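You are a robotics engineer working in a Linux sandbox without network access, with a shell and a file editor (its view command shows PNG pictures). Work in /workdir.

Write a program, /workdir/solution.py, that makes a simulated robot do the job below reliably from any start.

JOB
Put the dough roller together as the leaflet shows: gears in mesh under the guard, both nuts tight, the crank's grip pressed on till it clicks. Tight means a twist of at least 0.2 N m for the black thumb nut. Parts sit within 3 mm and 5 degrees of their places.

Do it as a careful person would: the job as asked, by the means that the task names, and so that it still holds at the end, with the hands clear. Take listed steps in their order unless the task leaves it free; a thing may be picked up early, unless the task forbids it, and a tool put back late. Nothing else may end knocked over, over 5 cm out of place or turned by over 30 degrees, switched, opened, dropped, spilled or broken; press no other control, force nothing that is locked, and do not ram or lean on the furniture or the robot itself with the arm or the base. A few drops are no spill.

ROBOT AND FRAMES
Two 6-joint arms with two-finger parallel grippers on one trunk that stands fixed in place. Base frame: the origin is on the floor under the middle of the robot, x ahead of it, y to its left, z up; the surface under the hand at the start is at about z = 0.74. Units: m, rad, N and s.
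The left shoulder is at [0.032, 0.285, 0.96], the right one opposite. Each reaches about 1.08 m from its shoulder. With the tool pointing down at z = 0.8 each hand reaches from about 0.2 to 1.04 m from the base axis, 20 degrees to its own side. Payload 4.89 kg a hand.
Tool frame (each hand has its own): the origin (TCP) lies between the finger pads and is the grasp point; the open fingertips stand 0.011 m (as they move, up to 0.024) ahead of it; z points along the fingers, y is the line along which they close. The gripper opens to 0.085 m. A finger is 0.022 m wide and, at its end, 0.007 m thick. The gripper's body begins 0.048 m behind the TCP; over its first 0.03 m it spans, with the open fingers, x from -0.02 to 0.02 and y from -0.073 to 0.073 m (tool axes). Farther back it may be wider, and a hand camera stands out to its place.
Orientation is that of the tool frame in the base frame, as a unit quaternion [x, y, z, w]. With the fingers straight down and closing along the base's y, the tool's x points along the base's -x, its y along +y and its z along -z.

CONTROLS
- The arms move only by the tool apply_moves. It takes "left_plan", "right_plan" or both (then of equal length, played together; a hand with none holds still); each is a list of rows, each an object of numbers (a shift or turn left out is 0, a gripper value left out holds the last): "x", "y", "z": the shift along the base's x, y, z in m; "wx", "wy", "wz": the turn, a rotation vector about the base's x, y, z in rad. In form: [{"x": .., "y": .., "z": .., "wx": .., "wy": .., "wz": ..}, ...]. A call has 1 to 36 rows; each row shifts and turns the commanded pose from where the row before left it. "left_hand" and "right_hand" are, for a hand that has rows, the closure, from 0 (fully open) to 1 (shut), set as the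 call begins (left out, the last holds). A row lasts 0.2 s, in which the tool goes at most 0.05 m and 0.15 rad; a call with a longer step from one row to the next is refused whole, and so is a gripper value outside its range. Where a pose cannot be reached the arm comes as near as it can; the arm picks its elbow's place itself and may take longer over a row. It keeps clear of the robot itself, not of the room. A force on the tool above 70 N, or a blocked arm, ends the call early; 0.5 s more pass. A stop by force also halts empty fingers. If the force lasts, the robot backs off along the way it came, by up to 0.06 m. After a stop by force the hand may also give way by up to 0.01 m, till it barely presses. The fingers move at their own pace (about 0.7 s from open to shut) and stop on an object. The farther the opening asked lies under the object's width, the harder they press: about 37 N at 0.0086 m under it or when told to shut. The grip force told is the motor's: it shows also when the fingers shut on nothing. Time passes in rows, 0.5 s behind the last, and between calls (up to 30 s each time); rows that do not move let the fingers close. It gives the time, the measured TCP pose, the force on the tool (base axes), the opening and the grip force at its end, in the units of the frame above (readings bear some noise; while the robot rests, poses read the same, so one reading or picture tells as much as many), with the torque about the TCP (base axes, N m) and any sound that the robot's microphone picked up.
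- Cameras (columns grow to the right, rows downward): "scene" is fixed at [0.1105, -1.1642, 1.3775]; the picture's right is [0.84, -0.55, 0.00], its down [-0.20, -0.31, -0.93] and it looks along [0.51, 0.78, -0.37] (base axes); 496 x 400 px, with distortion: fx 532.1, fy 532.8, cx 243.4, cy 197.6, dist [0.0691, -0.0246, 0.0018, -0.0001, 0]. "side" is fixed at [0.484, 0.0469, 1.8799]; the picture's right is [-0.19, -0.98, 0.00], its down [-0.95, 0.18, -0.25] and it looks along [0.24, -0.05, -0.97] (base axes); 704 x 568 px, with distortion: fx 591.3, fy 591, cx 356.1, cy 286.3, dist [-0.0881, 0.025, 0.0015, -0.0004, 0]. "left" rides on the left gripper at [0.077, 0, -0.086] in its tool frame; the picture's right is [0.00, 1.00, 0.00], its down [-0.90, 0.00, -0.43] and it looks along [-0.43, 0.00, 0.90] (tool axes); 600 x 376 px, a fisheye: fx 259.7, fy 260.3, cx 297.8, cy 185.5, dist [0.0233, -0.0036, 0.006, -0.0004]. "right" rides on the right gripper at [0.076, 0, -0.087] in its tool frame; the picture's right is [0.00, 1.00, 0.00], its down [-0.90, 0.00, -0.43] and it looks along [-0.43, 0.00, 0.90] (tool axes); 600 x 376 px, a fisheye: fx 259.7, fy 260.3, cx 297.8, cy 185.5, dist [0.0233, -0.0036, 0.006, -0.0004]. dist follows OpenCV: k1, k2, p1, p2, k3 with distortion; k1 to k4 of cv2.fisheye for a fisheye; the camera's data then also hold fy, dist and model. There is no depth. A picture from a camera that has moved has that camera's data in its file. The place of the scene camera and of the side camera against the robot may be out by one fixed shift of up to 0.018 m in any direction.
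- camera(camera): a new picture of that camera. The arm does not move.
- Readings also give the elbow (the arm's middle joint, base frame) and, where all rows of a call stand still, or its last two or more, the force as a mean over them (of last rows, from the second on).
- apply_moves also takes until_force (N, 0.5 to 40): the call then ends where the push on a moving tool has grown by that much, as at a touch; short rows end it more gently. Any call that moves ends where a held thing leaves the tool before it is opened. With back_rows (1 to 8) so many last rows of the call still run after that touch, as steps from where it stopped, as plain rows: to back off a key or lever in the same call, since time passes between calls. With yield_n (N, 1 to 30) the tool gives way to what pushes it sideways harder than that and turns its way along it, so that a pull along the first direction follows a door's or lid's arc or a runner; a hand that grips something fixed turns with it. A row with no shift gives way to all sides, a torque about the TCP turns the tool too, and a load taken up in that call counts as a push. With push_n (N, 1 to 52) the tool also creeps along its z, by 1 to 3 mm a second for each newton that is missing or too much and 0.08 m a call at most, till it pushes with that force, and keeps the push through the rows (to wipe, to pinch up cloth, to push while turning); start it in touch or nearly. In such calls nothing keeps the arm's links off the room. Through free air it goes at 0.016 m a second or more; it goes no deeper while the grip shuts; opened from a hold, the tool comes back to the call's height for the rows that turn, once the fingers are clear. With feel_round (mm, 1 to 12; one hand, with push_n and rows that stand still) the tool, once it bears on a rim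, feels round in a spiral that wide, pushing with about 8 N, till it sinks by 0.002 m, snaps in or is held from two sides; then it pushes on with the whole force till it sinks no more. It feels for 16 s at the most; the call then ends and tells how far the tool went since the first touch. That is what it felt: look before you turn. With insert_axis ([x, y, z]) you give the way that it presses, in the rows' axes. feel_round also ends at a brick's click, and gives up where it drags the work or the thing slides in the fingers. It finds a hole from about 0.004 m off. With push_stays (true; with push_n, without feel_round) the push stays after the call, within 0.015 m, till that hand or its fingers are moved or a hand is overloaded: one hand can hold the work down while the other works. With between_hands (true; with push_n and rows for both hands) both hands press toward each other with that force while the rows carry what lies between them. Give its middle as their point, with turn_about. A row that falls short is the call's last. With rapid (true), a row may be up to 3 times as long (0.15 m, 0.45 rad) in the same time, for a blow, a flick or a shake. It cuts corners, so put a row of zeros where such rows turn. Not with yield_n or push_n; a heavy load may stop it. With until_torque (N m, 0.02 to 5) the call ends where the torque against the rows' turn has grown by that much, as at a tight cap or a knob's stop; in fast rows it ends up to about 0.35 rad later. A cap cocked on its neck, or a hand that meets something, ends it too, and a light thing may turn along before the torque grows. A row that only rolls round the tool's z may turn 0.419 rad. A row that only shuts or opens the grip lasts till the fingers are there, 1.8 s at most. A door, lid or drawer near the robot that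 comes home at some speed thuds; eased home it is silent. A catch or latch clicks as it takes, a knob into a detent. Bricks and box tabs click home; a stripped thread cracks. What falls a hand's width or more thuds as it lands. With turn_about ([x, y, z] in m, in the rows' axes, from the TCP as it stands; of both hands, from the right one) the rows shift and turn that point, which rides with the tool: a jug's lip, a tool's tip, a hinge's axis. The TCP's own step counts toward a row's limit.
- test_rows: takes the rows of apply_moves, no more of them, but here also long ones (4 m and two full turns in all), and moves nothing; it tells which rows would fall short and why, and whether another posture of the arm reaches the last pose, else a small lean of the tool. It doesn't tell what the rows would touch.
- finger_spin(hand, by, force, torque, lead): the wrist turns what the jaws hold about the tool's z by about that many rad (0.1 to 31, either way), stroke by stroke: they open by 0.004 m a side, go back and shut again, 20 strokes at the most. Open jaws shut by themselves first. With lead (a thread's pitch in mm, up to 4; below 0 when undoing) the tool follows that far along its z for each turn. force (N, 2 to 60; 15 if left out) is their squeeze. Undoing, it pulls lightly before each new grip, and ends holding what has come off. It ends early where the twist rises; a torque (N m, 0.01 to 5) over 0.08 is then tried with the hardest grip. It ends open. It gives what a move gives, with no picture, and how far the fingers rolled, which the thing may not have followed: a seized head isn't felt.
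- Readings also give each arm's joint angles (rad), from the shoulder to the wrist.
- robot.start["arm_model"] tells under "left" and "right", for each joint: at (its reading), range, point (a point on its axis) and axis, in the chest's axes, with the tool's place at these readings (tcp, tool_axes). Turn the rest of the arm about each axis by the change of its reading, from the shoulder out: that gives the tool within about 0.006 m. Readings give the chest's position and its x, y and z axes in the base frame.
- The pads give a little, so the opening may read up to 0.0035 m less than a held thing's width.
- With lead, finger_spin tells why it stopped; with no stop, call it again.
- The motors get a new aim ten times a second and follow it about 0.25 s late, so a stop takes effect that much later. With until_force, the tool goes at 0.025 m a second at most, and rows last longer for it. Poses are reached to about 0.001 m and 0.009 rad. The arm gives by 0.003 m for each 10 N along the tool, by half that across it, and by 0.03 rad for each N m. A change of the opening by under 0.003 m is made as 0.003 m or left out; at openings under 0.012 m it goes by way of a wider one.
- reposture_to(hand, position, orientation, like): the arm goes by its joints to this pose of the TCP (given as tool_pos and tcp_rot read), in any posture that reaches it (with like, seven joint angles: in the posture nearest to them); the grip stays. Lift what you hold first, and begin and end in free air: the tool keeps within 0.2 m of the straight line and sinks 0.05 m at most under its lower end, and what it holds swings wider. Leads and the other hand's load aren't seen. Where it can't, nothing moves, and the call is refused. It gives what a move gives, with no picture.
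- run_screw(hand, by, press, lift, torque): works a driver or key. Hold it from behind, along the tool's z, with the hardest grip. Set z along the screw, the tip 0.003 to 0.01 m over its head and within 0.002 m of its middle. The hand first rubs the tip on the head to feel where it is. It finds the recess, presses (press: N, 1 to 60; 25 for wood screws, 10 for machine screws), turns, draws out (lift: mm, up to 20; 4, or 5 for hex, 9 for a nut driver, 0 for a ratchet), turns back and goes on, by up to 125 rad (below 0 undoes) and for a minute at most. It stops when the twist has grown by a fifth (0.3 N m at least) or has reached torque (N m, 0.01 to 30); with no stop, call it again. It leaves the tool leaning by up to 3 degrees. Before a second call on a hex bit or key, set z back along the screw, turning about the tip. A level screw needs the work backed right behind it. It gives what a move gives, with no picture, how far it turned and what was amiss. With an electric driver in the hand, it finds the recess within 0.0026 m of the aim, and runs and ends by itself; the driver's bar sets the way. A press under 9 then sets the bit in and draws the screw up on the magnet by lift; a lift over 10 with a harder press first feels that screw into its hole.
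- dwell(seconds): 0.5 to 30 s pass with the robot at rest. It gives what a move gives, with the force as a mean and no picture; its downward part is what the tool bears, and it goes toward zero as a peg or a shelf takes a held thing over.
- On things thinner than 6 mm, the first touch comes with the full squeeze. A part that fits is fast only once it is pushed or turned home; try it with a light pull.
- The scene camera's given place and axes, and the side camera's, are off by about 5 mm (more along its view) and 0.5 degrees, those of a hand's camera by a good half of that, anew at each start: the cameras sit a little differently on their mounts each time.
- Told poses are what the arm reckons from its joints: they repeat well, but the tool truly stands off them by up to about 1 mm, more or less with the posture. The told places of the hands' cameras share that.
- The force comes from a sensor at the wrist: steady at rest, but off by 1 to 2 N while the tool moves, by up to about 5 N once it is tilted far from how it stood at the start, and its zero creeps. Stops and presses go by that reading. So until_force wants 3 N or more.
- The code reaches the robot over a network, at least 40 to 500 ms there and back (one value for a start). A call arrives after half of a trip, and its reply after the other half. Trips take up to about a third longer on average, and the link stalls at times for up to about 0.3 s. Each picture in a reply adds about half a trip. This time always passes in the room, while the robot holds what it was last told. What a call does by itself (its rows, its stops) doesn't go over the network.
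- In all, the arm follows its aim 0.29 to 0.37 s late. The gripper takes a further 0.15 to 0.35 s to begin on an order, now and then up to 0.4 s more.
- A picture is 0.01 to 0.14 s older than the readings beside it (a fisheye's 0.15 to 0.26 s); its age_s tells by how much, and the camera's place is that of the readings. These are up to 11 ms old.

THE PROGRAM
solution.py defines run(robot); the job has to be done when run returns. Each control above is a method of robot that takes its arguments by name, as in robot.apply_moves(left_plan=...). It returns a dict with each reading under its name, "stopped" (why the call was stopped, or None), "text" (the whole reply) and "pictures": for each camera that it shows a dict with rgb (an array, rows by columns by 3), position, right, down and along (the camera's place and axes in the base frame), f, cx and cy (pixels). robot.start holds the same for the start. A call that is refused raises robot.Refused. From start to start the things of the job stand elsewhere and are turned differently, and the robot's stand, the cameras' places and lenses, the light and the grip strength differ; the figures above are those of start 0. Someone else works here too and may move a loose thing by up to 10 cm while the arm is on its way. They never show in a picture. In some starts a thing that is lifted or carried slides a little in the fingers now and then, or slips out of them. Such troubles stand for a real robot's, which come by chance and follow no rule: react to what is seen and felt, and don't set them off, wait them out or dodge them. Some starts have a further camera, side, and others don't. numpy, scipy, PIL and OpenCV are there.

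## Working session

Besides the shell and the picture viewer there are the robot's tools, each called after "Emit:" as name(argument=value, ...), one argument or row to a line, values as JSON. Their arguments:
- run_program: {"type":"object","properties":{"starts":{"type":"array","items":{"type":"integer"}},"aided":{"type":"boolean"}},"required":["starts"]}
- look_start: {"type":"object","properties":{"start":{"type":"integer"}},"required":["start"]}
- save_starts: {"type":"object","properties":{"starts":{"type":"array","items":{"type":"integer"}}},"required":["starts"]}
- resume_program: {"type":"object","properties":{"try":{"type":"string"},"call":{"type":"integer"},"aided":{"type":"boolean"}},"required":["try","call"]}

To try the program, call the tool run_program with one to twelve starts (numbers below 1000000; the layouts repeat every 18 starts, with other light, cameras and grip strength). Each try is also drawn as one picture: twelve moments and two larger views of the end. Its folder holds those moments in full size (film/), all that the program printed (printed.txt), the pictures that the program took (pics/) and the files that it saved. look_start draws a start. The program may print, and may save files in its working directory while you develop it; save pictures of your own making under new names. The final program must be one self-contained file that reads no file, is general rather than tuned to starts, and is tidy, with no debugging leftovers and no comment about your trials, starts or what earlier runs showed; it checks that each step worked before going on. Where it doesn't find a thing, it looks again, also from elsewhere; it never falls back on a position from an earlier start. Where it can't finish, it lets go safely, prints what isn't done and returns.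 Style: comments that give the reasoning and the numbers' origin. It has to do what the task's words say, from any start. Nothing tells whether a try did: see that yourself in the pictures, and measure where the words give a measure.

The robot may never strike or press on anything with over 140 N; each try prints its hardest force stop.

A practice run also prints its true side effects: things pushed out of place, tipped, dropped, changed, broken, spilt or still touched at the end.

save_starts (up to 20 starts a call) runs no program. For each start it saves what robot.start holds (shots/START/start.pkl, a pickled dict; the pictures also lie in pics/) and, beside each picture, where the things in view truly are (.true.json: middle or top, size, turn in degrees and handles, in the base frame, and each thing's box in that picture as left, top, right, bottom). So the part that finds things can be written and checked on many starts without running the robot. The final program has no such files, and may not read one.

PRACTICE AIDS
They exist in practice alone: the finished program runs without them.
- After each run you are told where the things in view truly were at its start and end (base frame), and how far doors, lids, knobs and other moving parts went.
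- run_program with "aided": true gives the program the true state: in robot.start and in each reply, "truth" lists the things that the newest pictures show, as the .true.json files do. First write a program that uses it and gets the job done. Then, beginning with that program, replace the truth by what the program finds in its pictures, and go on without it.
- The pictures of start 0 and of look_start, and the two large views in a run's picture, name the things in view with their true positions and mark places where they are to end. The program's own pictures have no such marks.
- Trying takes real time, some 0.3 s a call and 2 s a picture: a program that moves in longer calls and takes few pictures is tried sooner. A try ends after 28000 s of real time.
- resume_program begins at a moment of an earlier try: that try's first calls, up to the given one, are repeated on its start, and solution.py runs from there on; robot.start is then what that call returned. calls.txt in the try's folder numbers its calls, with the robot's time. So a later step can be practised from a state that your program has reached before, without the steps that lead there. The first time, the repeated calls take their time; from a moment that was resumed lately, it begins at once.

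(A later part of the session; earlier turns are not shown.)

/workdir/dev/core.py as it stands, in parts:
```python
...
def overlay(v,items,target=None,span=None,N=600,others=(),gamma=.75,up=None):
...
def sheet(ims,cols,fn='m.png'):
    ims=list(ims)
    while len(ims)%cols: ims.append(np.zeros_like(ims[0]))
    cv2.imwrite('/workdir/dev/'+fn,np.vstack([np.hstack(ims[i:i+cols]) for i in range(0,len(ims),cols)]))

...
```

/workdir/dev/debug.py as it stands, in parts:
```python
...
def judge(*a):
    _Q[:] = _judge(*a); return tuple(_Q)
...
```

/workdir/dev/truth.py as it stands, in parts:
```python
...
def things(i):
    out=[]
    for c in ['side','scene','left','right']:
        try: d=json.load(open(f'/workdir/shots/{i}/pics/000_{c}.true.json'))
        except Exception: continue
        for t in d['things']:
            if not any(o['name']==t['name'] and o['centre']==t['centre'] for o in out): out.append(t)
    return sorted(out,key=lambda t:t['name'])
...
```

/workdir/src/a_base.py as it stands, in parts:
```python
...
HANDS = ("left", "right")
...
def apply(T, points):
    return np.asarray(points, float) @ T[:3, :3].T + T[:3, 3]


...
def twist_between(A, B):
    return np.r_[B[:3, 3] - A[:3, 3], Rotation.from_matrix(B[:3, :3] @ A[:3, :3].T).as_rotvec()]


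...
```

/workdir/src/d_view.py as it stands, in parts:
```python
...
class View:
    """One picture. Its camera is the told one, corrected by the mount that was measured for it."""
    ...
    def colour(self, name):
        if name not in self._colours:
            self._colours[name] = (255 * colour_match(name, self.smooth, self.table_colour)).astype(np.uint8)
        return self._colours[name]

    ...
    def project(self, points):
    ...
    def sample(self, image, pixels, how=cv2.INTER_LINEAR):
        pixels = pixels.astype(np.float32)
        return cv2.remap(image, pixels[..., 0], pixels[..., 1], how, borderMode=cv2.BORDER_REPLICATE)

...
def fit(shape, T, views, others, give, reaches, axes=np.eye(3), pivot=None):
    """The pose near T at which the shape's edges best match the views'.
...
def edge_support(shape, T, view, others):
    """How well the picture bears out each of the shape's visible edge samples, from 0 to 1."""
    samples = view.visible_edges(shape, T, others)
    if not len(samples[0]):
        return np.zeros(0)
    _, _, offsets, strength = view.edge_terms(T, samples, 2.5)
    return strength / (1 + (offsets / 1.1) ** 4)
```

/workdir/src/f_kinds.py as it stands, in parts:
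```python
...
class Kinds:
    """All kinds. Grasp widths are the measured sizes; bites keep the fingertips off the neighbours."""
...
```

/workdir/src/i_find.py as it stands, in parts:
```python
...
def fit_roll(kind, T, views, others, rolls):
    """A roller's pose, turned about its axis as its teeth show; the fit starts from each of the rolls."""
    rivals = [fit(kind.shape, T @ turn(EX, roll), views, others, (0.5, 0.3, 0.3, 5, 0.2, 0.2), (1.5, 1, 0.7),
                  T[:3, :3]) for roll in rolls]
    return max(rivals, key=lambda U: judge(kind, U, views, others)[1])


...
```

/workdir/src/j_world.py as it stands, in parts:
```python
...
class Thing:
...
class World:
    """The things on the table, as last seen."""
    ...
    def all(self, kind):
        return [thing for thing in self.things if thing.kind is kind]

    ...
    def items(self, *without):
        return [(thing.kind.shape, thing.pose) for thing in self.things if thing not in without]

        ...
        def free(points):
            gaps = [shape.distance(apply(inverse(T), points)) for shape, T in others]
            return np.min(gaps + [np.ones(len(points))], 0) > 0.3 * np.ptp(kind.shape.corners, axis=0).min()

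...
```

```bash
cd /workdir; cut -c1-230 runs/009_start7/log.txt | grep -v "^\[[0-9]*\]    \. apply [0-9]* {'.*_hand'" | head -150
```

```text
[73] STOCK frame [613.23 129.45 833.29] q0.70
[73] STOCK leaflet [882.14 422.35 872.52] q1.28
[73] STOCK guard [ 385.37 -101.55  813.07] q0.96
[73] STOCK top plate [ 528.13 -184.44  759.53] q0.99
[73] STOCK drive roller [614.72 440.74 768.75] q1.19
[73] STOCK top roller [685.96 425.74 768.83] q1.14
[73] STOCK dough table [ 701.93 -365.06  797.95] q1.09
[73] STOCK dough table [ 816.22 -179.16  797.99] q0.90
[73] STOCK bronze block [ 391.27 -211.4   757.73] q1.18
[73] STOCK bronze block [385.02 117.59 757.62] q1.11
[73] STOCK crank grip [394.02 360.82 751.05] q1.08
[73] STOCK thumb nut [424.08 266.65 747.17] q1.15
[73] STOCK thumb nut [369.65 218.88 747.09] q1.11
[73] STOCK keeper [ 643.75 -146.85  752.55] q1.09
[73] STOCK keeper [411.75  55.41 752.47] q1.09
[73] STOCK crank [516.55 345.32 759.89] q1.14
[73] STOCK rollers' rack [650.26 435.25 748.48] q1.29
[73] STOCK plate's board [ 525.   -227.22  753.98] q1.33
[73] STEP arrange  t=183.8 cpu26
[73] SITE stay cpu8
[73] STEP fill drive roller t=183.8 cpu34
[78]   measure drive roller [76, 78] True q1.24 [-0.42 -0.07 -0.03] [0.01 0.   0.06]
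[78]  grab left drive roller lean8 w33.8 play9 [12.   -1.17 -8.92]
[81]   measure drive roller [81] True q0.93 [-0.26 -0.14 -0.  ] [-0.01  0.    0.09]
[82]    . apply 3 {'until_force': 7.0} t=232.2 F[ 1.  -0.6  0.5] M[0.1  0.12 0.01] w52.5  
[83]    . apply 11 {'until_force': 7.0} t=235.1 F[ 0.8 -0.1  1. ] M[0.03 0.1  0.01] w52.5  
[85]    . apply 12 {'until_force': 20} t=240.6 F[ 0.9 -0.1 -4.8] M[ 0.01  0.12 -0.01] w33.6  
[88]   frame q1.21 [ 0.12 -0.2   0.01] [-0.   -0.    0.02]
[88]   held q1.07 [ 0.34  0.14 -0.74] [0.17 1.25 0.04]
[91]   settle 3 [ 0.43 -0.51  0.01] [0.11 0.34 0.29]
[92]   frame q1.20 [ 0.01 -0.28 -0.01] [-0.   -0.   -0.03]
[92]   held q1.12 [ 0.14 -0.03 -0.33] [0.12 0.02 0.02]
[93]   settle 1 [ 0.11  0.23 -0.15] [ 0.09 -0.05 -0.13]
[94]    . apply 22 {'until_force': 7.0} t=261.8 F[ 0.6  0.2 -4.6] M[-0.01  0.07  0.02] w33.6  
[95]   frame q1.18 [-0.62  0.09  0.02] [-0.   -0.01 -0.04]
[95]   held q1.20 [ 0.13 -0.04  0.  ] [ 0.11  0.1  -0.02]
[96]   settle 1 [-0.37  0.09  0.14] [ 0.15 -0.21 -0.08]
[97]    . apply 15 {'until_force': 8.0} t=267.2 F[-1.3  0.  -0.3] M[ 0.03  0.2  -0.03] w33.6 stopped in row 15 (left hand): the force on the tool changed by as much as was asked; the commanded pose now lies on the row's line, as f
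[100]   frame q1.20 [ 0.3  -0.04  0.03] [-0.    0.    0.03]
[100]   fitted drive roller q1.48 [ 0.49 -0.12 -0.15] [-1.4  -0.31  0.1 ] seat [ 0.34  0.22 98.29]
[100] STEP fill bronze block at the gears' end t=271.2 cpu35
[105]   measure bronze block [103, 105] True q1.30 [-0.3  -0.15  0.  ] [-0.    0.   -0.21]
[105]  grab left bronze block lean0 w20.9 play9 [ 0.   0.  19.4]
[110]   measure bronze block [110] True q1.24 [ 0.25 -0.49 -0.01] [0.01 0.01 0.37]
[111]    . apply 3 {'until_force': 7.0} t=304.8 F[0.4 0.1 1. ] M[-0.01  0.06 -0.02] w39.3  
[112]    . apply 11 {'until_force': 7.0} t=307.7 F[0.6 0.4 0. ] M[-0.03  0.1   0.01] w39.3  
[114]    . apply 12 {'until_force': 20} t=313.0 F[ 0.9  0.4 -1.5] M[-0.02  0.15 -0.01] w20.8  
[116]   frame q1.15 [ 0.41  0.67 -0.04] [ 0.   -0.    0.06]
[116]   held q1.37 [-1.89  0.02 -0.09] [ 0.27 -1.02  0.35]
[119]   settle 3 [-0.24  0.73  0.26] [ 0.14  0.34 -0.3 ]
[120]   frame q1.19 [ 0.07 -0.43 -0.03] [ 0.   -0.   -0.02]
[120]   held q1.39 [-0.15  0.06  0.17] [0.06 0.8  0.07]
[123]   settle 3 [ 0.61 -0.4  -0.27] [-0.07 -0.04  0.06]
[124]    . apply 8 {'until_force': 7.0} t=331.5 F[ 0.8  0.3 -0.7] M[-0.02  0.12  0.  ] w20.8  
[125]   frame q1.16 [-0.08  0.01 -0.03] [-0.   -0.    0.06]
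[125]   held q1.43 [-0.03 -0.01  0.03] [ 0.02 -0.77  0.07]
[127]   settle 2 [-0.3  -0.33 -0.3 ] [ 0.27 -0.2  -0.17]
[128]    . apply 36 {'until_force': 8.0} t=342.7 F[ 0.8 -0.1 -1.3] M[ 0.02  0.13 -0.01] w20.8  
[129]    . apply 12 {'until_force': 8.0} t=345.6 F[ 0.7 -0.2  0.2] M[0.01 0.11 0.01] w20.8 stopped in row 11 (left hand): the force on the tool changed by as much as was asked; the commanded pose now lies on the row's line, as far
[132]   frame q1.15 [ 0.17  0.08 -0.02] [-0.   -0.   -0.07]
[132]   fitted bronze block q0.92 [ 0.71 -0.24 -0.72] [-1.03 -0.22  0.48] seat [ 82.34  -0.48 104.29]
[132] STEP fill bronze block at the crank's end t=349.6 cpu36
[137]   measure bronze block [135, 137] True q1.19 [ 0.31  0.5  -0.04] [-0.    0.01 -0.63]
[137]  grab left bronze block lean0 w20.9 play9 [ 0.   0.  19.4]
[140]   measure bronze block [140] True q1.28 [ 0.1  -0.73  0.01] [-0.   -0.    0.08]
[141]    . apply 3 {'until_force': 7.0} t=376.1 F[ 0.3 -0.4  0.1] M[ 0.1   0.05 -0.01] w39.3  
[142]    . apply 11 {'until_force': 7.0} t=379.0 F[ 0.5 -0.2  0.1] M[0.04 0.07 0.01] w39.3  
[144]    . apply 12 {'until_force': 20} t=384.2 F[ 0.3  0.6 -1.2] M[-0.08  0.06 -0.02] w21.2  
[146]   frame q1.10 [-0.06 -0.2   0.04] [-0.   -0.    0.14]
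[146]   held q1.30 [-0.35  0.25 -0.15] [0.1  0.3  0.57]
[149]   settle 3 [0.19 0.31 0.04] [-0.01  0.03 -0.31]
[150]    . apply 8 {'until_force': 7.0} t=395.9 F[ 0.6  0.2 -0.9] M[-0.02  0.08  0.  ] w21.2  
[151]   frame q1.10 [0.31 0.08 0.03] [-0.   -0.   -0.04]
[151]   held q1.29 [ 0.09  0.05 -0.2 ] [-0.1  -0.82  0.05]
[152]   settle 1 [-0.03  0.32 -0.1 ] [-0.09  0.14 -0.07]
[153]    . apply 36 {'until_force': 8.0} t=405.6 F[ 0.9 -0.4 -1. ] M[0.08 0.12 0.  ] w21.2  
[154]    . apply 12 {'until_force': 8.0} t=408.5 F[0.9 0.5 1.1] M[-0.03  0.15 -0.01] w21.2 stopped in row 12 (left hand): the force on the tool changed by as much as was asked; the commanded pose now lies on the row's line, as far
[157]   frame q1.10 [-0.28  0.03  0.06] [-0.   -0.   -0.01]
[157]   fitted bronze block q0.91 [0.92 0.24 0.2 ] [ 0.41  0.35 -0.19] seat [-82.05   0.02 104.9 ]
[157] STEP fill top roller t=412.6 cpu37
[162]   measure top roller [160, 162] True q1.22 [-0.14 -0.65  0.04] [-0.01  0.   -0.08]
[162]  grab left top roller lean1 w33.8 play9 [12.   -2.33 -8.69]
[165]   measure top roller [165] True q0.78 [-0.63  0.31 -0.04] [-0.02  0.01  0.01]
[166]    . apply 3 {'until_force': 7.0} t=433.5 F[ 0.5 -0.1  0.3] M[0.03 0.06 0.01] w52.5  
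[167]    . apply 11 {'until_force': 7.0} t=436.4 F[1.1 0.  0.6] M[0.04 0.14 0.01] w52.5  
[169]    . apply 12 {'until_force': 20} t=441.9 F[-0.2 -0.3 -4.8] M[ 0.04 -0.03 -0.02] w34.0  
[172]   frame q1.11 [-0.35  0.09  0.  ] [-0.   -0.   -0.13]
[172]   held q1.30 [-0.17  0.34 -0.08] [-0.03  0.11 -0.13]
[175]   settle 3 [-0.31 -0.01 -0.39] [ 0.02 -0.07  0.04]
[176]   frame q1.11 [-0.02 -0.24  0.  ] [-0.    0.   -0.02]
[176]   held q1.30 [ 0.04  0.01 -0.01] [ 0.09  0.01 -0.04]
[179]   settle 3 [-0.36 -0.2   0.12] [-0.48 -0.05 -0.02]
[180]    . apply 13 {'until_force': 7.0} t=465.5 F[ 1.  -0.1 -4.1] M[ 0.04  0.12 -0.01] w33.6  
[181]   frame q1.15 [-0.04 -0.33 -0.  ] [-0.    0.   -0.02]
[181]   held q1.32 [-0.09 -0.05 -0.66] [-0.16 -0.59  0.08]
[183]   settle 2 [-0.07  0.1   0.14] [-0.01 -0.33  0.28]
[184]   frame q1.16 [-0.15  0.15  0.  ] [-0.    0.    0.03]
[184]   held q1.35 [-0.03  0.01 -0.27] [-0.08 -0.2   0.02]
[187]   settle 3 [ 0.34 -0.48 -0.12] [ 0.06 -0.13  0.23]
[188]    . apply 22 {'until_force': 8.0} t=478.9 F[ 0.7 -0.3 -1.3] M[0.   0.27 0.03] w33.6 stopped in row 22 (left hand): the force on the tool changed by as much as was asked; the commanded pose now lies on the row's line, as far
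[191]   frame q1.13 [0.   0.3  0.02] [-0.    0.   -0.03]
[191]   fitted top roller q1.51 [ 0.53  0.07 -0.92] [ 0.14 -0.88 -0.05] seat [  0.55  -0.36 133.8 ]
[191] STEP fill keeper at the gears' end t=483.1 cpu39
[196]   measure keeper [194, 196] True q1.30 [-0.37 -0.27  0.02] [0.   0.01 0.29]
[196]  grab left keeper lean0 w20.9 play9 [ 0.  0. 18.]
[201]   measure keeper [201] True q1.31 [ 0.17 -0.1   0.  ] [-0.01 -0.    0.06]
[202]    . apply 3 {'until_force': 7.0} t=519.5 F[1.2 0.1 0.8] M[0.01 0.14 0.02] w39.3  
[203]    . apply 11 {'until_force': 7.0} t=522.4 F[ 0.6 -0.6  0.3] M[ 0.11  0.08 -0.01] w39.3  
[205]    . apply 12 {'until_force': 20} t=527.8 F[ 0.9 -0.3 -0.4] M[ 0.07  0.14 -0.03] w20.8  
[207]   frame q1.18 [ 0.68  0.07 -0.02] [ 0.   -0.    0.06]
[207]   held q1.15 [-0.47  0.28  0.06] [-0.19  0.21  0.29]
[210]   settle 3 [-0.61 -0.23 -0.05] [ 0.1  -0.16 -0.04]
[211]    . apply 8 {'until_force': 7.0} t=540.5 F[ 0.6 -0.6  0.5] M[0.1  0.1  0.01] w20.8  
[212]   frame q1.16 [-0.28 -0.11 -0.02] [-0. -0. -0.]
[212]   held q0.92 [-0.07 -0.    0.1 ] [0.02 0.15 0.  ]
[213]   settle 1 [ 0.16  0.21 -0.13] [-0.35 -0.12  0.22]
[214]    . apply 24 {'until_force': 8.0} t=547.7 F[ 0.8 -0.5  1.2] M[ 0.06  0.1  -0.01] w20.8 stopped in row 24 (left hand): the force on the tool changed by as much as was asked; the commanded pose now lies on the row's line, as 
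[217]   frame q1.18 [-0.01  0.3  -0.03] [-0.   -0.    0.01]
[217]   fitted keeper q1.10 [ 0.15  0.28 -0.11] [ 0.64 -0.25  0.59] seat [ 82.14  -0.05 140.77]
[217] STEP fill keeper at the crank's end t=551.8 cpu40
[222]   measure keeper [220, 222] True q1.35 [ 0.08 -0.2  -0.01] [-0.    0.01 -0.33]
[222]  grab left keeper lean15 w20.9 play9 [ 0.   -0.78 16.1 ]
[225]   measure keeper [225] True q1.13 [-0.1 -0.2  0. ] [ 0.   -0.01  0.07]
[226]    . apply 3 {'until_force': 7.0} t=576.2 F[0. 0. 0.] M[0.03 0.02 0.  ] w39.3  
[227]    . apply 11 {'until_force': 7.0} t=579.1 F[-0.1 -0.4  0.4] M[0.09 0.02 0.02] w39.3  
[229]    . apply 12 {'until_force': 20} t=584.5 F[-0.1 -0.1 -1.2] M[ 0.   -0.02  0.01] w20.8  
[231]   frame q1.21 [-0.22 -0.09  0.04] [-0.  -0.   0.1]
[231]   held q1.13 [ 0.12  0.37 -0.12] [-0.21  0.16  0.27]
[234]   settle 3 [0.73 0.6  0.74] [0.07 0.21 0.14]
[235]    . apply 9 {'until_force': 7.0} t=599.8 F[ 1.5 -0.2  0.4] M[0.05 0.18 0.05] w20.8  
[236]   frame q1.21 [-0.08  0.05  0.03] [-0.   -0.   -0.08]
[236]   held q1.05 [-0.    0.04 -0.06] [ 0.   -0.01 -0.07]
[239]   settle 3 [ 0.34 -0.3  -0.03] [ 0.25 -0.16  0.08]
[240]    . apply 24 {'until_force': 8.0} t=610.0 F[1.6 0.1 1.1] M[0.03 0.23 0.05] w20.8 stopped in row 24 (left hand): the force on the tool changed by as much as was asked; the commanded pose now lies on the row's line, as far al
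[243]   frame q1.20 [-0.05  0.12  0.03] [-0.   -0.    0.04]
[243]   fitted keeper q1.04 [ 0.54  0.06 -0.23] [ 0.04  0.04 -0.11] seat [-81.99   0.03 140.86]
[243] STEP fill guard t=614.0 cpu41
[248]   measure guard [246, 248] True q1.13 [-0.29  0.11 -0.  ] [0.03 0.   0.29]
[248]  grab left guard lean0 w54.8 play9 [  0.   0. 122.]
[252]   measure guard [252] True q1.31 [ 0.48  0.29 -0.  ] [ 0.02  0.   -0.61]
[253]    . apply 3 {'until_force': 7.0} t=646.1 F[ 1.  -0.3  0.2] M[0.07 0.14 0.  ] w73.3  
[254]    . apply 11 {'until_force': 7.0} t=649.0 F[ 0.4 -0.1  0.2] M[0.03 0.07 0.  ] w73.3  
[256]    . apply 12 {'until_force': 20} t=654.5 F[ 1.  -0.1 -0.3] M[0.03 0.15 0.  ] w54.8  
[258]   frame q1.14 [ 0.58 -0.47 -0.02] [-0.    0.   -0.05]
[258]   held q1.23 [ 0.5  0.4 -0.5] [-0.31  0.48  0.07]
[261]   settle 3 [ 0.35  0.38 -0.19] [ 0.26  0.15 -0.32]
[262]    . apply 11 {'until_force': 7.0} t=670.2 F[ 1.2 -0.2  0.1] M[ 0.05  0.18 -0.01] w54.8  
[263]   frame q1.20 [-0.71 -0.09 -0.01] [-0.    0.   -0.03]
[263]   held q1.25 [ 0.28  0.   -0.25] [ 0.1   0.04 -0.05]
[266]   settle 3 [ 0.43 -0.07 -0.38] [-0.08  0.05 -0.13]
```

```bash
cd /workdir && cut -c1-200 runs/009_start1/log.txt | tail -22; ls runs/009_start1 | tr '\n' ' '
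```

```text
[146]   held q1.32 [ 0.07 -0.04 -0.09] [ 0.31 -0.39  0.09]
[147]   settle 1 [ 0.02 -0.2   0.15] [0.14 0.27 0.3 ]
[148]    . apply 36 {'until_force': 8.0} t=432.0 F[-0.5 -1.2 -1.8] M[ 0.12 -0.05 -0.02] w20.8  
[149]    . apply 12 {'until_force': 8.0} t=434.9 F[-0.7 -0.6  1.3] M[ 0.09 -0.12  0.03] w20.8 stopped in row 11 (right hand): the force on the tool changed by as much as was asked; the commanded pose 
[150]    . apply 5 {'right_hand': 0.5423529411764707} t=437.1 F[-0.5 -0.8  0.5] M[ 0.13 -0.13  0.04] w38.7  
[152]   frame q1.09 [ 0.   -0.3   0.05] [-0.    0.    0.03]
[152]   fitted bronze block q0.65 [ 0.82 -0.05 -0.29] [0.18 0.08 0.09] seat [-82.01  -0.44 105.16]
[152] STEP fill top roller t=439.1 cpu37
[156]    . apply 5 {'left_hand': 0.0} t=457.0 F[-0.1  0.3  0.5] M[-0.04  0.    0.01] w84.8  
[159]   measure top roller [157, 159] True q0.81 [-1.73  0.7  -0.02] [-0.01  0.   -0.03]
[159]  grab left top roller lean0 w33.8 play9 [12.   -2.33 -8.69]
[160]    . apply 5 {'left_hand': 0.3905882352941177} t=465.7 F[ 0.7 -0.4 -0.3] M[0.08 0.1  0.06] w51.8  
[162]   measure top roller [162] False q0.45 [0. 0. 0.] [0. 0. 0.]
[162] SETBACK the top roller is not where it was < fill take grab >
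[162] STEP fill top roller t=468.9 cpu38
[164]    . apply 5 {'left_hand': 0.0} t=474.9 F[ 0.4 -0.2 -0.8] M[0.04 0.04 0.01] w84.8  
[167]   measure top roller [165, 167] True q0.77 [-0.05 -0.65 -0.01] [ 0.01 -0.   -0.08]
[167]  grab left top roller lean0 w33.8 play9 [12.   -2.33 -8.69]
[168]    . apply 5 {'left_hand': 0.3905882352941177} t=484.2 F[-0.7  0.3  0.3] M[-0.04 -0.11  0.05] w51.8  
[170]   measure top roller [170] False q0.49 [0. 0. 0.] [0. 0. 0.]
[170] SETBACK the top roller is not where it was < fill take grab >
[170] END t=491.2 cpu38 []
calls.txt film film.png log.txt o_078_m.jpg o_081_m.jpg o_088_h.jpg o_092_h.jpg o_095_h.jpg o_101_f.jpg o_106_m.jpg o_111_m.jpg o_117_h.jpg o_120_h.jpg o_128_f.jpg o_133_m.jpg o_136_m.jpg o_142_h.jpg o_146_h.jpg o_152_f.jpg o_159_m.jpg o_162_m.jpg o_167_m.jpg o_170_m.jpg pics printed.txt s_073.pkl s_101.pkl s_128.pkl s_152.pkl s_162.pkl s_170.pkl solution.py v_005.pkl v_007.pkl v_009.pkl v_012.pkl v_014.pkl v_016.pkl v_019.pkl v_021.pkl v_023.pkl v_026.pkl v_028.pkl v_030.pkl v_032.pkl v_034.pkl v_036.pkl v_039.pkl v_041.pkl v_043.pkl v_046.pkl v_048.pkl v_050.pkl v_052.pkl v_054.pkl v_056.pkl v_058.pkl v_060.pkl v_062.pkl v_064.pkl v_067.pkl v_069.pkl v_071.pkl v_073.pkl v_076.pkl v_078.pkl v_081.pkl v_088.pkl v_092.pkl v_095.pkl v_101.pkl v_104.pkl v_106.pkl v_111.pkl v_117.pkl v_120.pkl v_128.pkl v_131.pkl v_133.pkl v_136.pkl v_142.pkl v_146.pkl v_152.pkl v_157.pkl v_159.pkl v_162.pkl v_165.pkl v_167.pkl v_170.pkl 
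```

```bash
cd /workdir && cut -c1-250 runs/009_start7/log.txt | grep -v "^\[[0-9]*\]    \. apply [0-9]* {'.*_hand'" | tail -n +151; cat > dev/sh.py <<'EOF'
import sys,glob,cv2,numpy as np
# sh.py RUN cols n n n ... : overlays (o_N) or, with prefix p, raw pictures
run=glob.glob(f'/workdir/runs/{sys.argv[1]}*')[0];cols=int(sys.argv[2]);ims=[]
for a in sys.argv[3:]:
    if a[0]=='p': fs=glob.glob(f'{run}/pics/{int(a[1:]):03d}_*.png')
    else: fs=sorted(glob.glob(f'{run}/o_{int(a):03d}_*.jpg'))[-1:]
    ims+=[cv2.imread(f) for f in fs]
H=max(i.shape[0] for i in ims);Wd=max(i.shape[1] for i in ims)
ims=[cv2.copyMakeBorder(i,0,H-i.shape[0],0,Wd-i.shape[1],0) for i in ims]
while len(ims)%cols: ims.append(0*ims[0])
cv2.imwrite('/workdir/dev/m.png',np.vstack([np.hstack(ims[i:i+cols]) for i in range(0,len(ims),cols)]))
EOF
python3 dev/sh.py 009_start1 3 78 159 162; cp dev/m.png dev/m2.png; ls runs/009_start7/o_2[6-9]*
```

```text
[267]   frame q1.18 [-0.02  0.18 -0.02] [-0.  0. -0.]
[267]   held q1.27 [ 0.06 -0.01 -0.09] [ 0.05 -0.03  0.04]
[268]   settle 1 [-0.07  0.48  0.23] [-0.16  0.07 -0.04]
[269]    . apply 16 {'until_force': 8.0} t=680.7 F[0.5 0.3 4.7] M[-0.01  0.13  0.  ] w54.8  
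[272]   frame q1.24 [ 0.28  0.07 -0.04] [-0.   -0.   -0.02]
[272]   fitted guard q1.28 [-0.39  0.59  0.04] [ 0.17 -0.08  0.15] seat [106.88   0.5   14.68]
[272] STEP fill top plate t=685.3 cpu42
[277]   measure top plate [275, 277] True q1.08 [-0.09 -0.08 -0.02] [ 0.05 -0.01  0.15]
[277]  grab left top plate lean0 w56.0 play9 [ 0.  0. -4.]
[281]   measure top plate [281] True q1.18 [-0.29 -0.38  0.02] [ 0.01 -0.01 -0.18]
[282]    . apply 3 {'until_force': 7.0} t=718.2 F[0.6 0.1 0.6] M[-0.01  0.12  0.01] w73.3  
[283]    . apply 11 {'until_force': 7.0} t=721.1 F[1.1 0.1 0.3] M[0.   0.16 0.01] w73.3  
[285]    . apply 12 {'until_force': 20} t=726.5 F[ 0.8  0.5 -2.2] M[-0.06  0.12 -0.01] w55.6  
[287]   frame q0.00 [0. 0. 0.] [0. 0. 0.]
[289] SETBACK the frame is not where it was < fill fit_in line_up locate_frame >
[289] END t=736.9 cpu43 []
runs/009_start7/o_263_h.jpg
runs/009_start7/o_267_h.jpg
runs/009_start7/o_272_f.jpg
runs/009_start7/o_277_m.jpg
runs/009_start7/o_281_m.jpg
```

View /workdir/dev/m2.png

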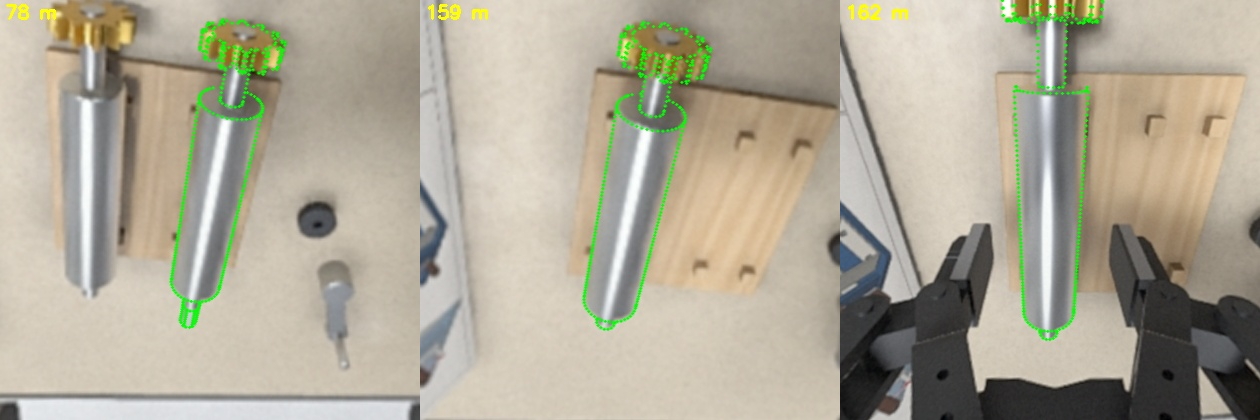

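```bash
cd /workdir && cat > dev/lv.py <<'EOF'
exec(open('/workdir/dev/core.py').read())
import sys,os
from PIL import Image
K=Kinds();KN={k.name:k for k in vars(K).values() if isinstance(k,Kind)}
def rundir(r): return glob.glob(f'/workdir/runs/{r}')[0] if glob.glob(f'/workdir/runs/{r}') else glob.glob(f'/workdir/runs/{r}*')[0]
def load(r,n,off=0):
    d=rundir(r);hand,tool,op,st=pickle.load(open(f'{d}/v_{n:03d}.pkl','rb'))
    p=json.load(open(f'{d}/pics/{n-off:03d}_{hand}.json'));p['rgb']=np.array(Image.open(f'{d}/pics/{n-off:03d}_{hand}.png').convert('RGB'))
    v=View(hand,p,st['mounts'],tool,op);v.tag=str(n);v.n=n
    W=World.__new__(World);W.kinds=K;W.things=[];W.unseen=[];W.bounds=st['bounds']
    for nm,T,seat,f in st['things']:
        t=Thing(KN[nm],T);t.seat=seat;W.things.append(t)
    v.load=st['loads'][hand] and (W.things[st['loads'][hand][0]],st['loads'][hand][1])
    return v,W
EOF
cat runs/009_start1/pics/162_left.json; python3 - <<'EOF'
exec(open('/workdir/dev/lv.py').read())
ims=[]
for n in(159,162):
    v,W=load('009_start1',n);t=W.all(K.top)[0];o=W.items(t)
    T=fit(K.top.shape,t.pose,[v],o,(3,3,.15,.15,.15,8),(3,2,1));s=edge_support(K.top.shape,T,v,o);print(len(s),s.mean(),judge(K.top,T,[v],o))
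    for c,p in K.top.patches:
        p=apply(T,p);f=v.free(p,o);print(c,f.sum(),(v.sample(v.colour(c),v.project(p[f])[None])[0]/255).mean())
    ims.append(overlay(v,[(K.top.shape,T)],apply(T,(.08,0,0)),.09,N=500))
    T=fit_roll(K.top,T,[v],o,np.arange(0,30,7.5));print(judge(K.top,T,[v],o),twist_between(t.pose,T)@np.kron(np.eye(2),T[:3,:3])*[1e3,1e3,1e3,57,57,57])
im=cv2.imread('/workdir/runs/009_start7/pics/287_left.png');ims.append(cv2.resize(im[:,112:488],(500,500)))
sheet(ims,3)
EOF
```

```text
0 nan (0.0, -1000.0)cat: runs/009_start1/pics/162_left.json: No such file or directory
<stdin>:5: RuntimeWarning: Mean of empty slice.
numpy/_core/_methods.py:144: RuntimeWarning: invalid value encountered in scalar divide
  ret = ret.dtype.type(ret / rcount)
Traceback (most recent call last):
  File "<stdin>", line 7, in <module>
  File "d_view", line 51, in colour
  File "d_view", line 40, in table_colour
IndexError: index -1 is out of bounds for axis 0 with size 0
```

View /workdir/dev/m.png

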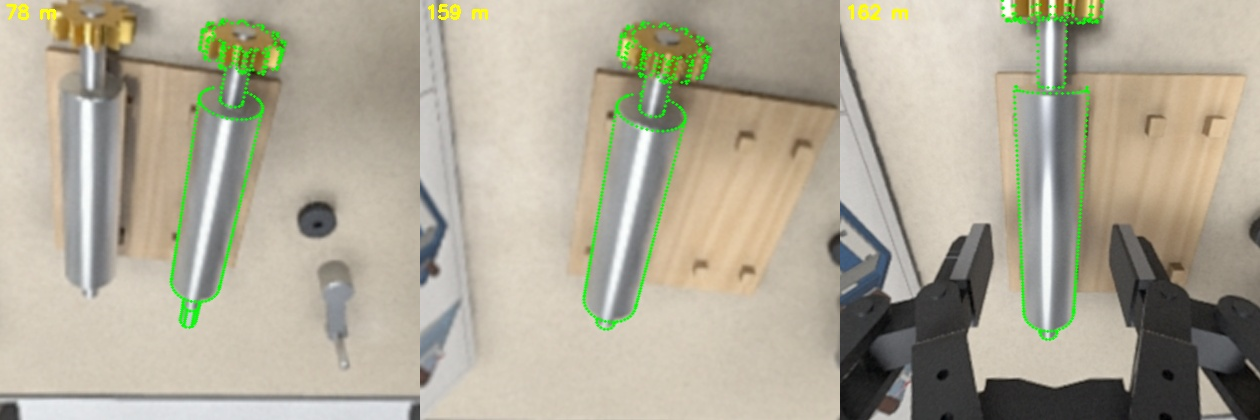

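```bash
cd /workdir && df -h /workdir | tail -1; du -sh runs/009_start7; ls runs/009_start1/pics | grep png | tr '\n' ' '; tail -3 runs/009_start1/calls.txt; cat runs/009_start1/pics/006_left.json
```

```text
/dev/vda        252G  2.0G   80G   3% /
35M	runs/009_start7
000_left.png 000_right.png 000_scene.png 000_side.png 006_left.png 009_left.png 011_left.png 015_left.png 018_left.png 020_left.png 024_right.png 027_right.png 029_right.png 033_right.png 036_right.png 038_right.png 041_right.png 044_right.png 046_right.png 050_right.png 053_right.png 056_right.png 061_left.png 063_left.png 066_left.png 068_left.png 071_left.png 073_left.png 076_left.png 078_left.png 081_left.png 083_left.png 087_right.png 090_right.png 092_right.png 095_right.png 099_left.png 101_left.png 105_left.png 113_left.png 118_left.png 121_left.png 128_left.png 132_right.png 134_right.png 140_left.png 147_left.png 150_left.png 159_left.png 163_right.png 165_right.png 169_right.png 175_right.png 180_right.png 186_right.png 192_left.png 194_left.png 197_left.png 201_left.png 203_left.png 206_left.png 168 484.2 s apply_moves
169 491.2 s apply_moves
170 491.3 s camera
{"position": [0.3436, 0.42, 1.2059], "right": [0.0007, 1.0, -0.0003], "down": [0.9033, -0.0005, 0.4291], "along": [0.4291, -0.0006, -0.9033], "f": 259.7, "cx": 297.8, "cy": 185.5, "fy": 260.3, "dist": [0.0233, -0.0036, 0.006, -0.0004], "model": "fisheye", "age_s": 0.18}
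```

```bash
cd /workdir && python3 - <<'EOF'
p='/workdir/dev/lv.py';s=open(p).read()
s=s.replace("""    p=json.load(open(f'{d}/pics/{n-off:03d}_{hand}.json'));p['rgb']=np.array(Image.open(f'{d}/pics/{n-off:03d}_{hand}.png').convert('RGB'))
""","""    vs=sorted(int(f.split('_')[-1][:-4]) for f in glob.glob(d+'/v_*.pkl'));ps=sorted((f for f in glob.glob(d+'/pics/*t.json') if '/000_' not in f and 'true' not in f),key=lambda f:int(f.split('/')[-1].split('_')[0]))
    f=ps[len(ps)-len(vs)+vs.index(n)];p=json.load(open(f));p['rgb']=np.array(Image.open(f[:-4]+'png').convert('RGB'))
""")
s+="""
def raw(r,*ns,cols=3):
    ims=[]
    for n in ns:
        im=np.ascontiguousarray(load(r,n)[0].rgb[...,::-1]);cv2.putText(im,str(n),(5,18),0,.6,(0,255,255),2);ims.append(im)
    sheet(ims,min(cols,len(ims)))
def tw(A,B,ax=None):
    ax=A[:3,:3] if ax is None else ax
    return twist_between(A,B)@np.kron(np.eye(2),ax)*[1e3,1e3,1e3,57.3,57.3,57.3]
"""
open(p,'w').write(s)
EOF
python3 - <<'EOF'
exec(open('/workdir/dev/lv.py').read())
ims=[]
for n in(159,162):
    v,W=load('009_start1',n);t=W.all(K.top)[0];o=W.items(t)
    T=fit(K.top.shape,t.pose,[v],o,(3,3,.15,.15,.15,8),(3,2,1));s=edge_support(K.top.shape,T,v,o);print(len(s),s.mean(),judge(K.top,T,[v],o))
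    for c,p in K.top.patches:
        p=apply(T,p);f=v.free(p,o);print(c,f.sum(),(v.sample(v.colour(c),v.project(p[f])[None])[0]/255).mean())
    ims.append(overlay(v,[(K.top.shape,T)],apply(T,(.08,0,0)),.09,N=450))
    T=fit_roll(K.top,T,[v],o,np.arange(0,30,7.5));print(judge(K.top,T,[v],o),tw(t.pose,T))
im=load('009_start7',287)[0].rgb[...,::-1];ims.append(cv2.resize(im[:,112:488],(450,450)))
sheet(ims,3)
EOF
```

```text
361 0.3274549116767394 (np.float64(0.15965225457763255), np.float64(-26.188776884697102))
pale 125 0.23770980392156857
gold 6 0.9392156862745097
(np.float64(0.17911504665804245), np.float64(-15.205452405980935)) [-0.15 -0.28 -0.05  9.62 -0.02 -0.02]
319 0.6178624708229283 (np.float64(0.18154573117933565), np.float64(69.49812819251414))
pale 129 0.08633530931752545
gold 6 0.7267973856209151
(np.float64(0.18481740156810827), np.float64(73.12076007761561)) [ 0.47  0.11 -0.15 -0.97 -0.13 -0.02]
```

View /workdir/dev/m.png

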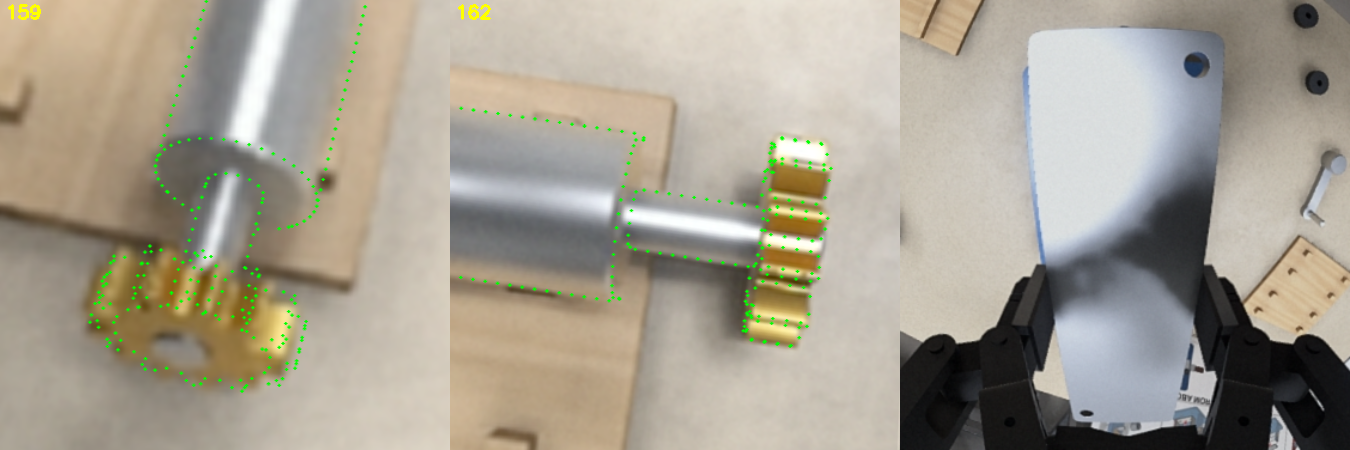

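```bash
cd /workdir && python3 - <<'EOF'
exec(open('/workdir/dev/lv.py').read())
for n in(78,81,159,162): v,W=load('009_start1',n);print(n,v.table_colour)
d=rundir('009_start7')
for f in sorted(glob.glob(d+'/v_*.pkl'))[30:]:
    hand,tool,op,st=pickle.load(open(f,'rb'));a=np.array(st['told'][hand]);
    print(f[-7:-4],hand[0],'cam-aim',tw(st['aim'][hand],tool,np.eye(3)),' read-cam',(a[-1]-np.median(a,0))*[1e3,1e3,1e3,57,57,57])
EOF
```

```text
78 [178.79 166.87 147.87]
81 [186.56 161.21 130.41]
159 [192.95 163.67 126.2 ]
162 [190.01 159.43 121.24]
071 r cam-aim [-0.01  0.07 -0.22  0.13  0.02 -0.14]  read-cam [ 0.75  0.03 -0.03  0.19  0.04 -0.02]
073 r cam-aim [ 0.12  0.28  0.04  0.   -0.13 -0.12]  read-cam [-0.68 -0.04  0.4  -0.08 -0.07  0.05]
076 l cam-aim [-0.06  1.12  0.39  0.12 -0.27  0.15]  read-cam [-0.12  0.17 -0.19 -0.08  0.    0.05]
078 l cam-aim [ 0.12  0.69  0.42  0.06 -0.24 -0.14]  read-cam [ 0.52 -0.03 -0.08  0.18 -0.16 -0.04]
081 l cam-aim [ 0.13  1.11  0.02  0.43 -0.21 -0.  ]  read-cam [-0.11 -0.4   0.33  0.11 -0.2   0.01]
088 l cam-aim [-0.54  0.53 -0.56  0.03  0.15  0.14]  read-cam [-0.03 -0.22  0.02  0.08  0.1  -0.08]
092 l cam-aim [ 0.42  0.07 -0.48  0.07 -0.01  0.  ]  read-cam [0.36 0.15 0.43 0.06 0.04 0.  ]
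095 l cam-aim [ 0.42  0.26 -0.33  0.12 -0.04 -0.09]  read-cam [ 0.12 -0.1   0.15  0.03  0.01 -0.04]
100 l cam-aim [ 0.45 -0.2  -0.28  0.07 -0.1   0.  ]  read-cam [ 0.    0.14 -0.27  0.01  0.12  0.01]
103 r cam-aim [-0.22 -0.53 -0.71  0.07  0.12  0.26]  read-cam [ 0.   -0.97 -0.2   0.02 -0.14  0.03]
105 r cam-aim [-0.03  0.35 -0.88  0.34 -0.19  0.21]  read-cam [-0.03  0.92 -0.06 -0.05  0.17 -0.03]
110 l cam-aim [ 0.77 -0.44 -0.17  0.12 -0.11  0.16]  read-cam [ 0.47  0.23 -0.03  0.11 -0.01 -0.02]
116 l cam-aim [ 0.92  0.29  0.14  0.07 -0.33 -0.02]  read-cam [-0.07  0.15  0.16 -0.22  0.05  0.03]
120 l cam-aim [ 0.48  0.02  0.    0.02 -0.11  0.04]  read-cam [-0.15  0.22  0.03 -0.11 -0.03 -0.05]
125 l cam-aim [ 0.46  0.21 -0.43 -0.01 -0.22  0.07]  read-cam [-0.23 -0.03  0.21 -0.19 -0.03 -0.  ]
132 l cam-aim [ 0.35 -0.2  -0.66  0.11 -0.11 -0.03]  read-cam [-0.01  0.59  0.01 -0.14  0.05  0.03]
135 l cam-aim [ 1.1   0.14 -0.45  0.14 -0.06 -0.31]  read-cam [ 0.23  0.23  0.15 -0.12 -0.01  0.01]
137 l cam-aim [ 0.23 -0.12 -0.17 -0.16 -0.09 -0.06]  read-cam [ 0.29 -0.03 -0.04  0.09 -0.16 -0.03]
140 l cam-aim [ 0.25  0.4  -0.44  0.12 -0.12  0.12]  read-cam [ 0.35  0.26  0.18 -0.1  -0.01  0.06]
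146 l cam-aim [ 0.29 -0.03 -0.78 -0.2  -0.1  -0.29]  read-cam [-0.18  0.01  0.06 -0.1   0.03  0.02]
151 l cam-aim [ 0.38  0.48 -0.36  0.07  0.03 -0.32]  read-cam [-0.17  0.37 -0.19 -0.04  0.07  0.  ]
157 l cam-aim [ 0.88 -0.03  0.08  0.05  0.02 -0.07]  read-cam [-0.    0.45 -0.35 -0.01  0.05  0.07]
160 l cam-aim [ 1.11  0.49 -0.1   0.05  0.05 -0.3 ]  read-cam [-0.1   0.25  0.06 -0.1  -0.03  0.05]
162 l cam-aim [ 1.07  0.02  0.14  0.12 -0.15 -0.17]  read-cam [ 0.16 -0.07 -0.02  0.13 -0.05 -0.09]
165 l cam-aim [ 1.54 -0.15 -0.13  0.04 -0.25 -0.14]  read-cam [ 0.16 -0.13  0.23  0.06 -0.18 -0.06]
172 l cam-aim [ 1.67  0.56 -1.05  0.31 -0.12 -0.2 ]  read-cam [ 0.26 -0.18  0.08  0.13  0.15 -0.03]
176 l cam-aim [ 0.15  0.35 -0.23  0.12  0.03 -0.02]  read-cam [ 0.25 -0.04  0.2   0.12  0.03  0.02]
181 l cam-aim [-0.51 -0.02  0.95  0.44 -0.12 -0.01]  read-cam [ 0.12  0.36  0.14  0.04  0.17 -0.01]
184 l cam-aim [-0.02  0.07 -0.09 -0.   -0.33  0.23]  read-cam [0.03 0.12 0.23 0.   0.   0.05]
191 l cam-aim [-0.37  0.31 -0.86  0.03 -0.06 -0.02]  read-cam [ 0.22 -0.24 -0.22  0.    0.07  0.02]
194 r cam-aim [ 0.19 -0.36 -0.17 -0.15 -0.21  0.37]  read-cam [ 0.65 -0.75 -0.21  0.1  -0.1  -0.06]
196 r cam-aim [ 0.33 -0.52 -0.26  0.2   0.21  0.37]  read-cam [-0.59  0.68 -0.2  -0.13  0.11  0.03]
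201 l cam-aim [ 0.59  0.05 -0.43  0.06 -0.11 -0.03]  read-cam [ 0.04  0.18 -0.04 -0.08  0.08  0.01]
207 l cam-aim [ 0.63  0.13 -0.4   0.12 -0.22 -0.19]  read-cam [-0.07  0.21 -0.17 -0.12 -0.02 -0.01]
212 l cam-aim [ 0.23  0.    0.09 -0.16  0.09 -0.01]  read-cam [-0.2  -0.12  0.04 -0.11  0.02 -0.03]
217 l cam-aim [ 0.12 -0.13 -1.02  0.08  0.02 -0.03]  read-cam [-0.07  0.04  0.01 -0.02  0.08  0.03]
220 l cam-aim [ 0.56 -0.15 -0.41  0.17 -0.09  0.05]  read-cam [-0.06  0.14  0.1  -0.01  0.12 -0.03]
222 l cam-aim [ 0.43 -0.28 -0.27  0.05  0.06 -0.22]  read-cam [-0.   -0.42 -0.07 -0.   -0.22 -0.1 ]
225 l cam-aim [-0.06 -0.13 -0.48 -0.17  0.07 -0.  ]  read-cam [-0.05  0.2   0.19 -0.07 -0.05  0.06]
231 l cam-aim [ 1.21 -0.08  0.63  0.21 -0.31 -0.18]  read-cam [ 0.33 -0.07 -0.2   0.24 -0.08 -0.01]
236 l cam-aim [ 0.56 -0.18  0.43  0.2   0.1   0.1 ]  read-cam [ 0.19 -0.1  -0.17  0.1  -0.16 -0.  ]
243 l cam-aim [ 0.47  0.28 -0.16  0.13 -0.18 -0.06]  read-cam [ 0.34  0.08 -0.28  0.22 -0.04  0.  ]
246 r cam-aim [ 0.45 -0.73 -0.44 -0.16 -0.04  0.08]  read-cam [ 0.89 -0.83 -0.07  0.05 -0.12  0.05]
248 r cam-aim [ 0.82 -0.31 -1.04  0.39  0.06  0.06]  read-cam [-0.1   0.62  0.19 -0.13  0.01  0.03]
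252 l cam-aim [ 0.33 -0.06 -0.7  -0.24  0.08  0.1 ]  read-cam [-0.07  0.15 -0.14 -0.11 -0.07  0.01]
258 l cam-aim [ 0.58 -0.08 -1.15  0.2  -0.21  0.33]  read-cam [ 0.45  0.23  0.2   0.11  0.1  -0.04]
263 l cam-aim [0.6  0.56 0.19 0.37 0.13 0.27]  read-cam [ 0.2   0.21  0.08  0.09  0.06 -0.01]
267 l cam-aim [ 0.21  0.21  0.06  0.01  0.02 -0.02]  read-cam [ 0.3  -0.06 -0.05  0.01 -0.01  0.02]
272 l cam-aim [-0.44  0.47 -0.01 -0.02  0.04 -0.  ]  read-cam [ 0.19 -0.05  0.11  0.12  0.09 -0.04]
275 r cam-aim [ 0.77 -0.92 -0.75 -0.24 -0.14 -0.04]  read-cam [ 0.43 -1.29 -0.17  0.1  -0.19 -0.09]
277 r cam-aim [ 1.11 -0.01 -1.62  0.31  0.03  0.16]  read-cam [-0.17  1.06  0.29  0.01  0.14  0.08]
281 l cam-aim [-0.11  0.19  0.36  0.18 -0.05 -0.14]  read-cam [-0.15  0.07 -0.12 -0.06  0.1   0.04]
287 l cam-aim [-0.14  0.09  0.57  0.24 -0.32 -0.06]  read-cam [ 0.12 -0.21  0.23 -0.09 -0.21 -0.02]
```

```bash
cd /workdir && python3 - <<'EOF'
exec(open('/workdir/dev/lv.py').read())
for r in('009_start1','009_start7'):
  out={'left':[],'right':[]}
  for f in sorted(glob.glob(rundir(r)+'/v_*.pkl')):
    v,W=load(r,int(f[-7:-4]));c=v.table_colour;out[v.name].append(f'{(c[0]+8)/(c[2]+8):.2f}/{c[1]:.0f}')
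  for h in out:print(r,h,*out[h])
for s in(3,5,7,13):
  V=pickle.load(open(f'runs/008_start{s}/log.pkl','rb'))[0];m={h:np.eye(4) for h in HANDS}
  print(s,*[f'{h[0]}{(c[0]+8)/(c[2]+8):.2f}' for h,p,t,o in V for c in[View(h,p,m,t,o).table_colour]])
EOF
```

```text
009_start1 left 1.14/186 1.16/184 1.18/180 1.17/170 1.17/179 1.15/206 1.16/176 1.18/186 1.18/164 1.15/189 1.19/187 1.16/174 1.19/177 1.15/198 1.18/171 1.15/162 1.16/179 1.20/167 1.41/161 1.18/198 1.18/177 1.20/177 1.17/189 1.17/186 1.15/182 1.14/188 1.15/186 1.20/200 1.50/164 1.53/159 1.45/176 1.48/183 1.53/156
009_start1 right 1.16/179 1.16/188 1.16/189 1.16/208 1.16/186 1.15/200 1.16/196 1.18/154 1.16/186 1.17/166 1.18/186 1.18/167 1.17/185 1.17/173 1.16/197 1.15/186 1.15/197 1.17/189 1.15/194 1.17/174 1.17/180 1.18/182 1.19/156 1.19/172
009_start7 left 1.10/197 1.13/174 1.13/154 1.07/196 1.07/208 1.09/200 1.08/221 1.11/211 1.12/194 1.07/200 1.11/173 1.12/196 1.12/190 1.11/185 1.15/154 1.08/207 1.12/175 1.15/173 1.34/176 1.09/235 1.10/215 1.14/209 1.12/218 1.14/188 1.07/193 1.07/215 1.06/222 1.06/213 1.10/208 1.08/221 1.10/211 1.12/199 1.12/205 1.12/211 1.14/164 1.15/143 1.44/170 1.09/206 1.10/212 1.10/205 1.10/204 1.09/209 1.09/206 1.07/228 1.06/213 1.06/227 1.12/197 1.08/211 1.09/197 1.15/149 1.15/147 1.15/150 1.09/199 1.09/217 1.08/208 1.08/210 1.08/203 1.10/214 1.08/193
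009_start7 right 1.09/225 1.13/229 1.00/254 1.14/233 1.11/225 1.10/237 1.09/243 1.15/187 1.13/237 1.11/213 1.08/242 1.13/235 1.13/222 1.10/230 1.13/226 1.08/244 1.16/234 1.13/234 1.13/233 1.09/244 1.10/242 1.10/232 1.10/242 1.14/222
3 l1.23 l1.21 l1.24 l1.23 l1.22 l1.22 r1.16 r1.00 r1.14 r1.14 r1.15 r1.00 r1.16 r1.15 r1.16 r1.13 r1.16 r1.11 l1.23 l1.23 l1.22 l1.22 l1.22 l1.24
5 l1.12 l1.13 l1.13 l1.08 l1.13 l1.11 r1.03 r1.00 r1.00 r1.00 r1.04 r1.03 r1.05 r1.09 r1.08 r1.02 r1.05 r1.05 l1.12 l1.14 l1.15 l1.08 l1.12 l1.15
7 l1.10 l1.13 l1.13 l1.07 l1.07 l1.09 r1.09 r1.13 r1.00 r1.14 r1.11 r1.10 r1.09 r1.16 r1.13 r1.08 r1.12 r1.12 l1.08 l1.11 l1.12 l1.07 l1.11 l1.12
13 l1.13 l1.15 l1.16 l1.19 l1.13 l1.15 r1.20 r1.21 r1.25 r1.23 r1.22 r1.21 r1.21 r1.29 r1.22 r1.25 r1.25 r1.23 l1.17 l1.19 l1.14 l1.16 l1.19 l1.14
```

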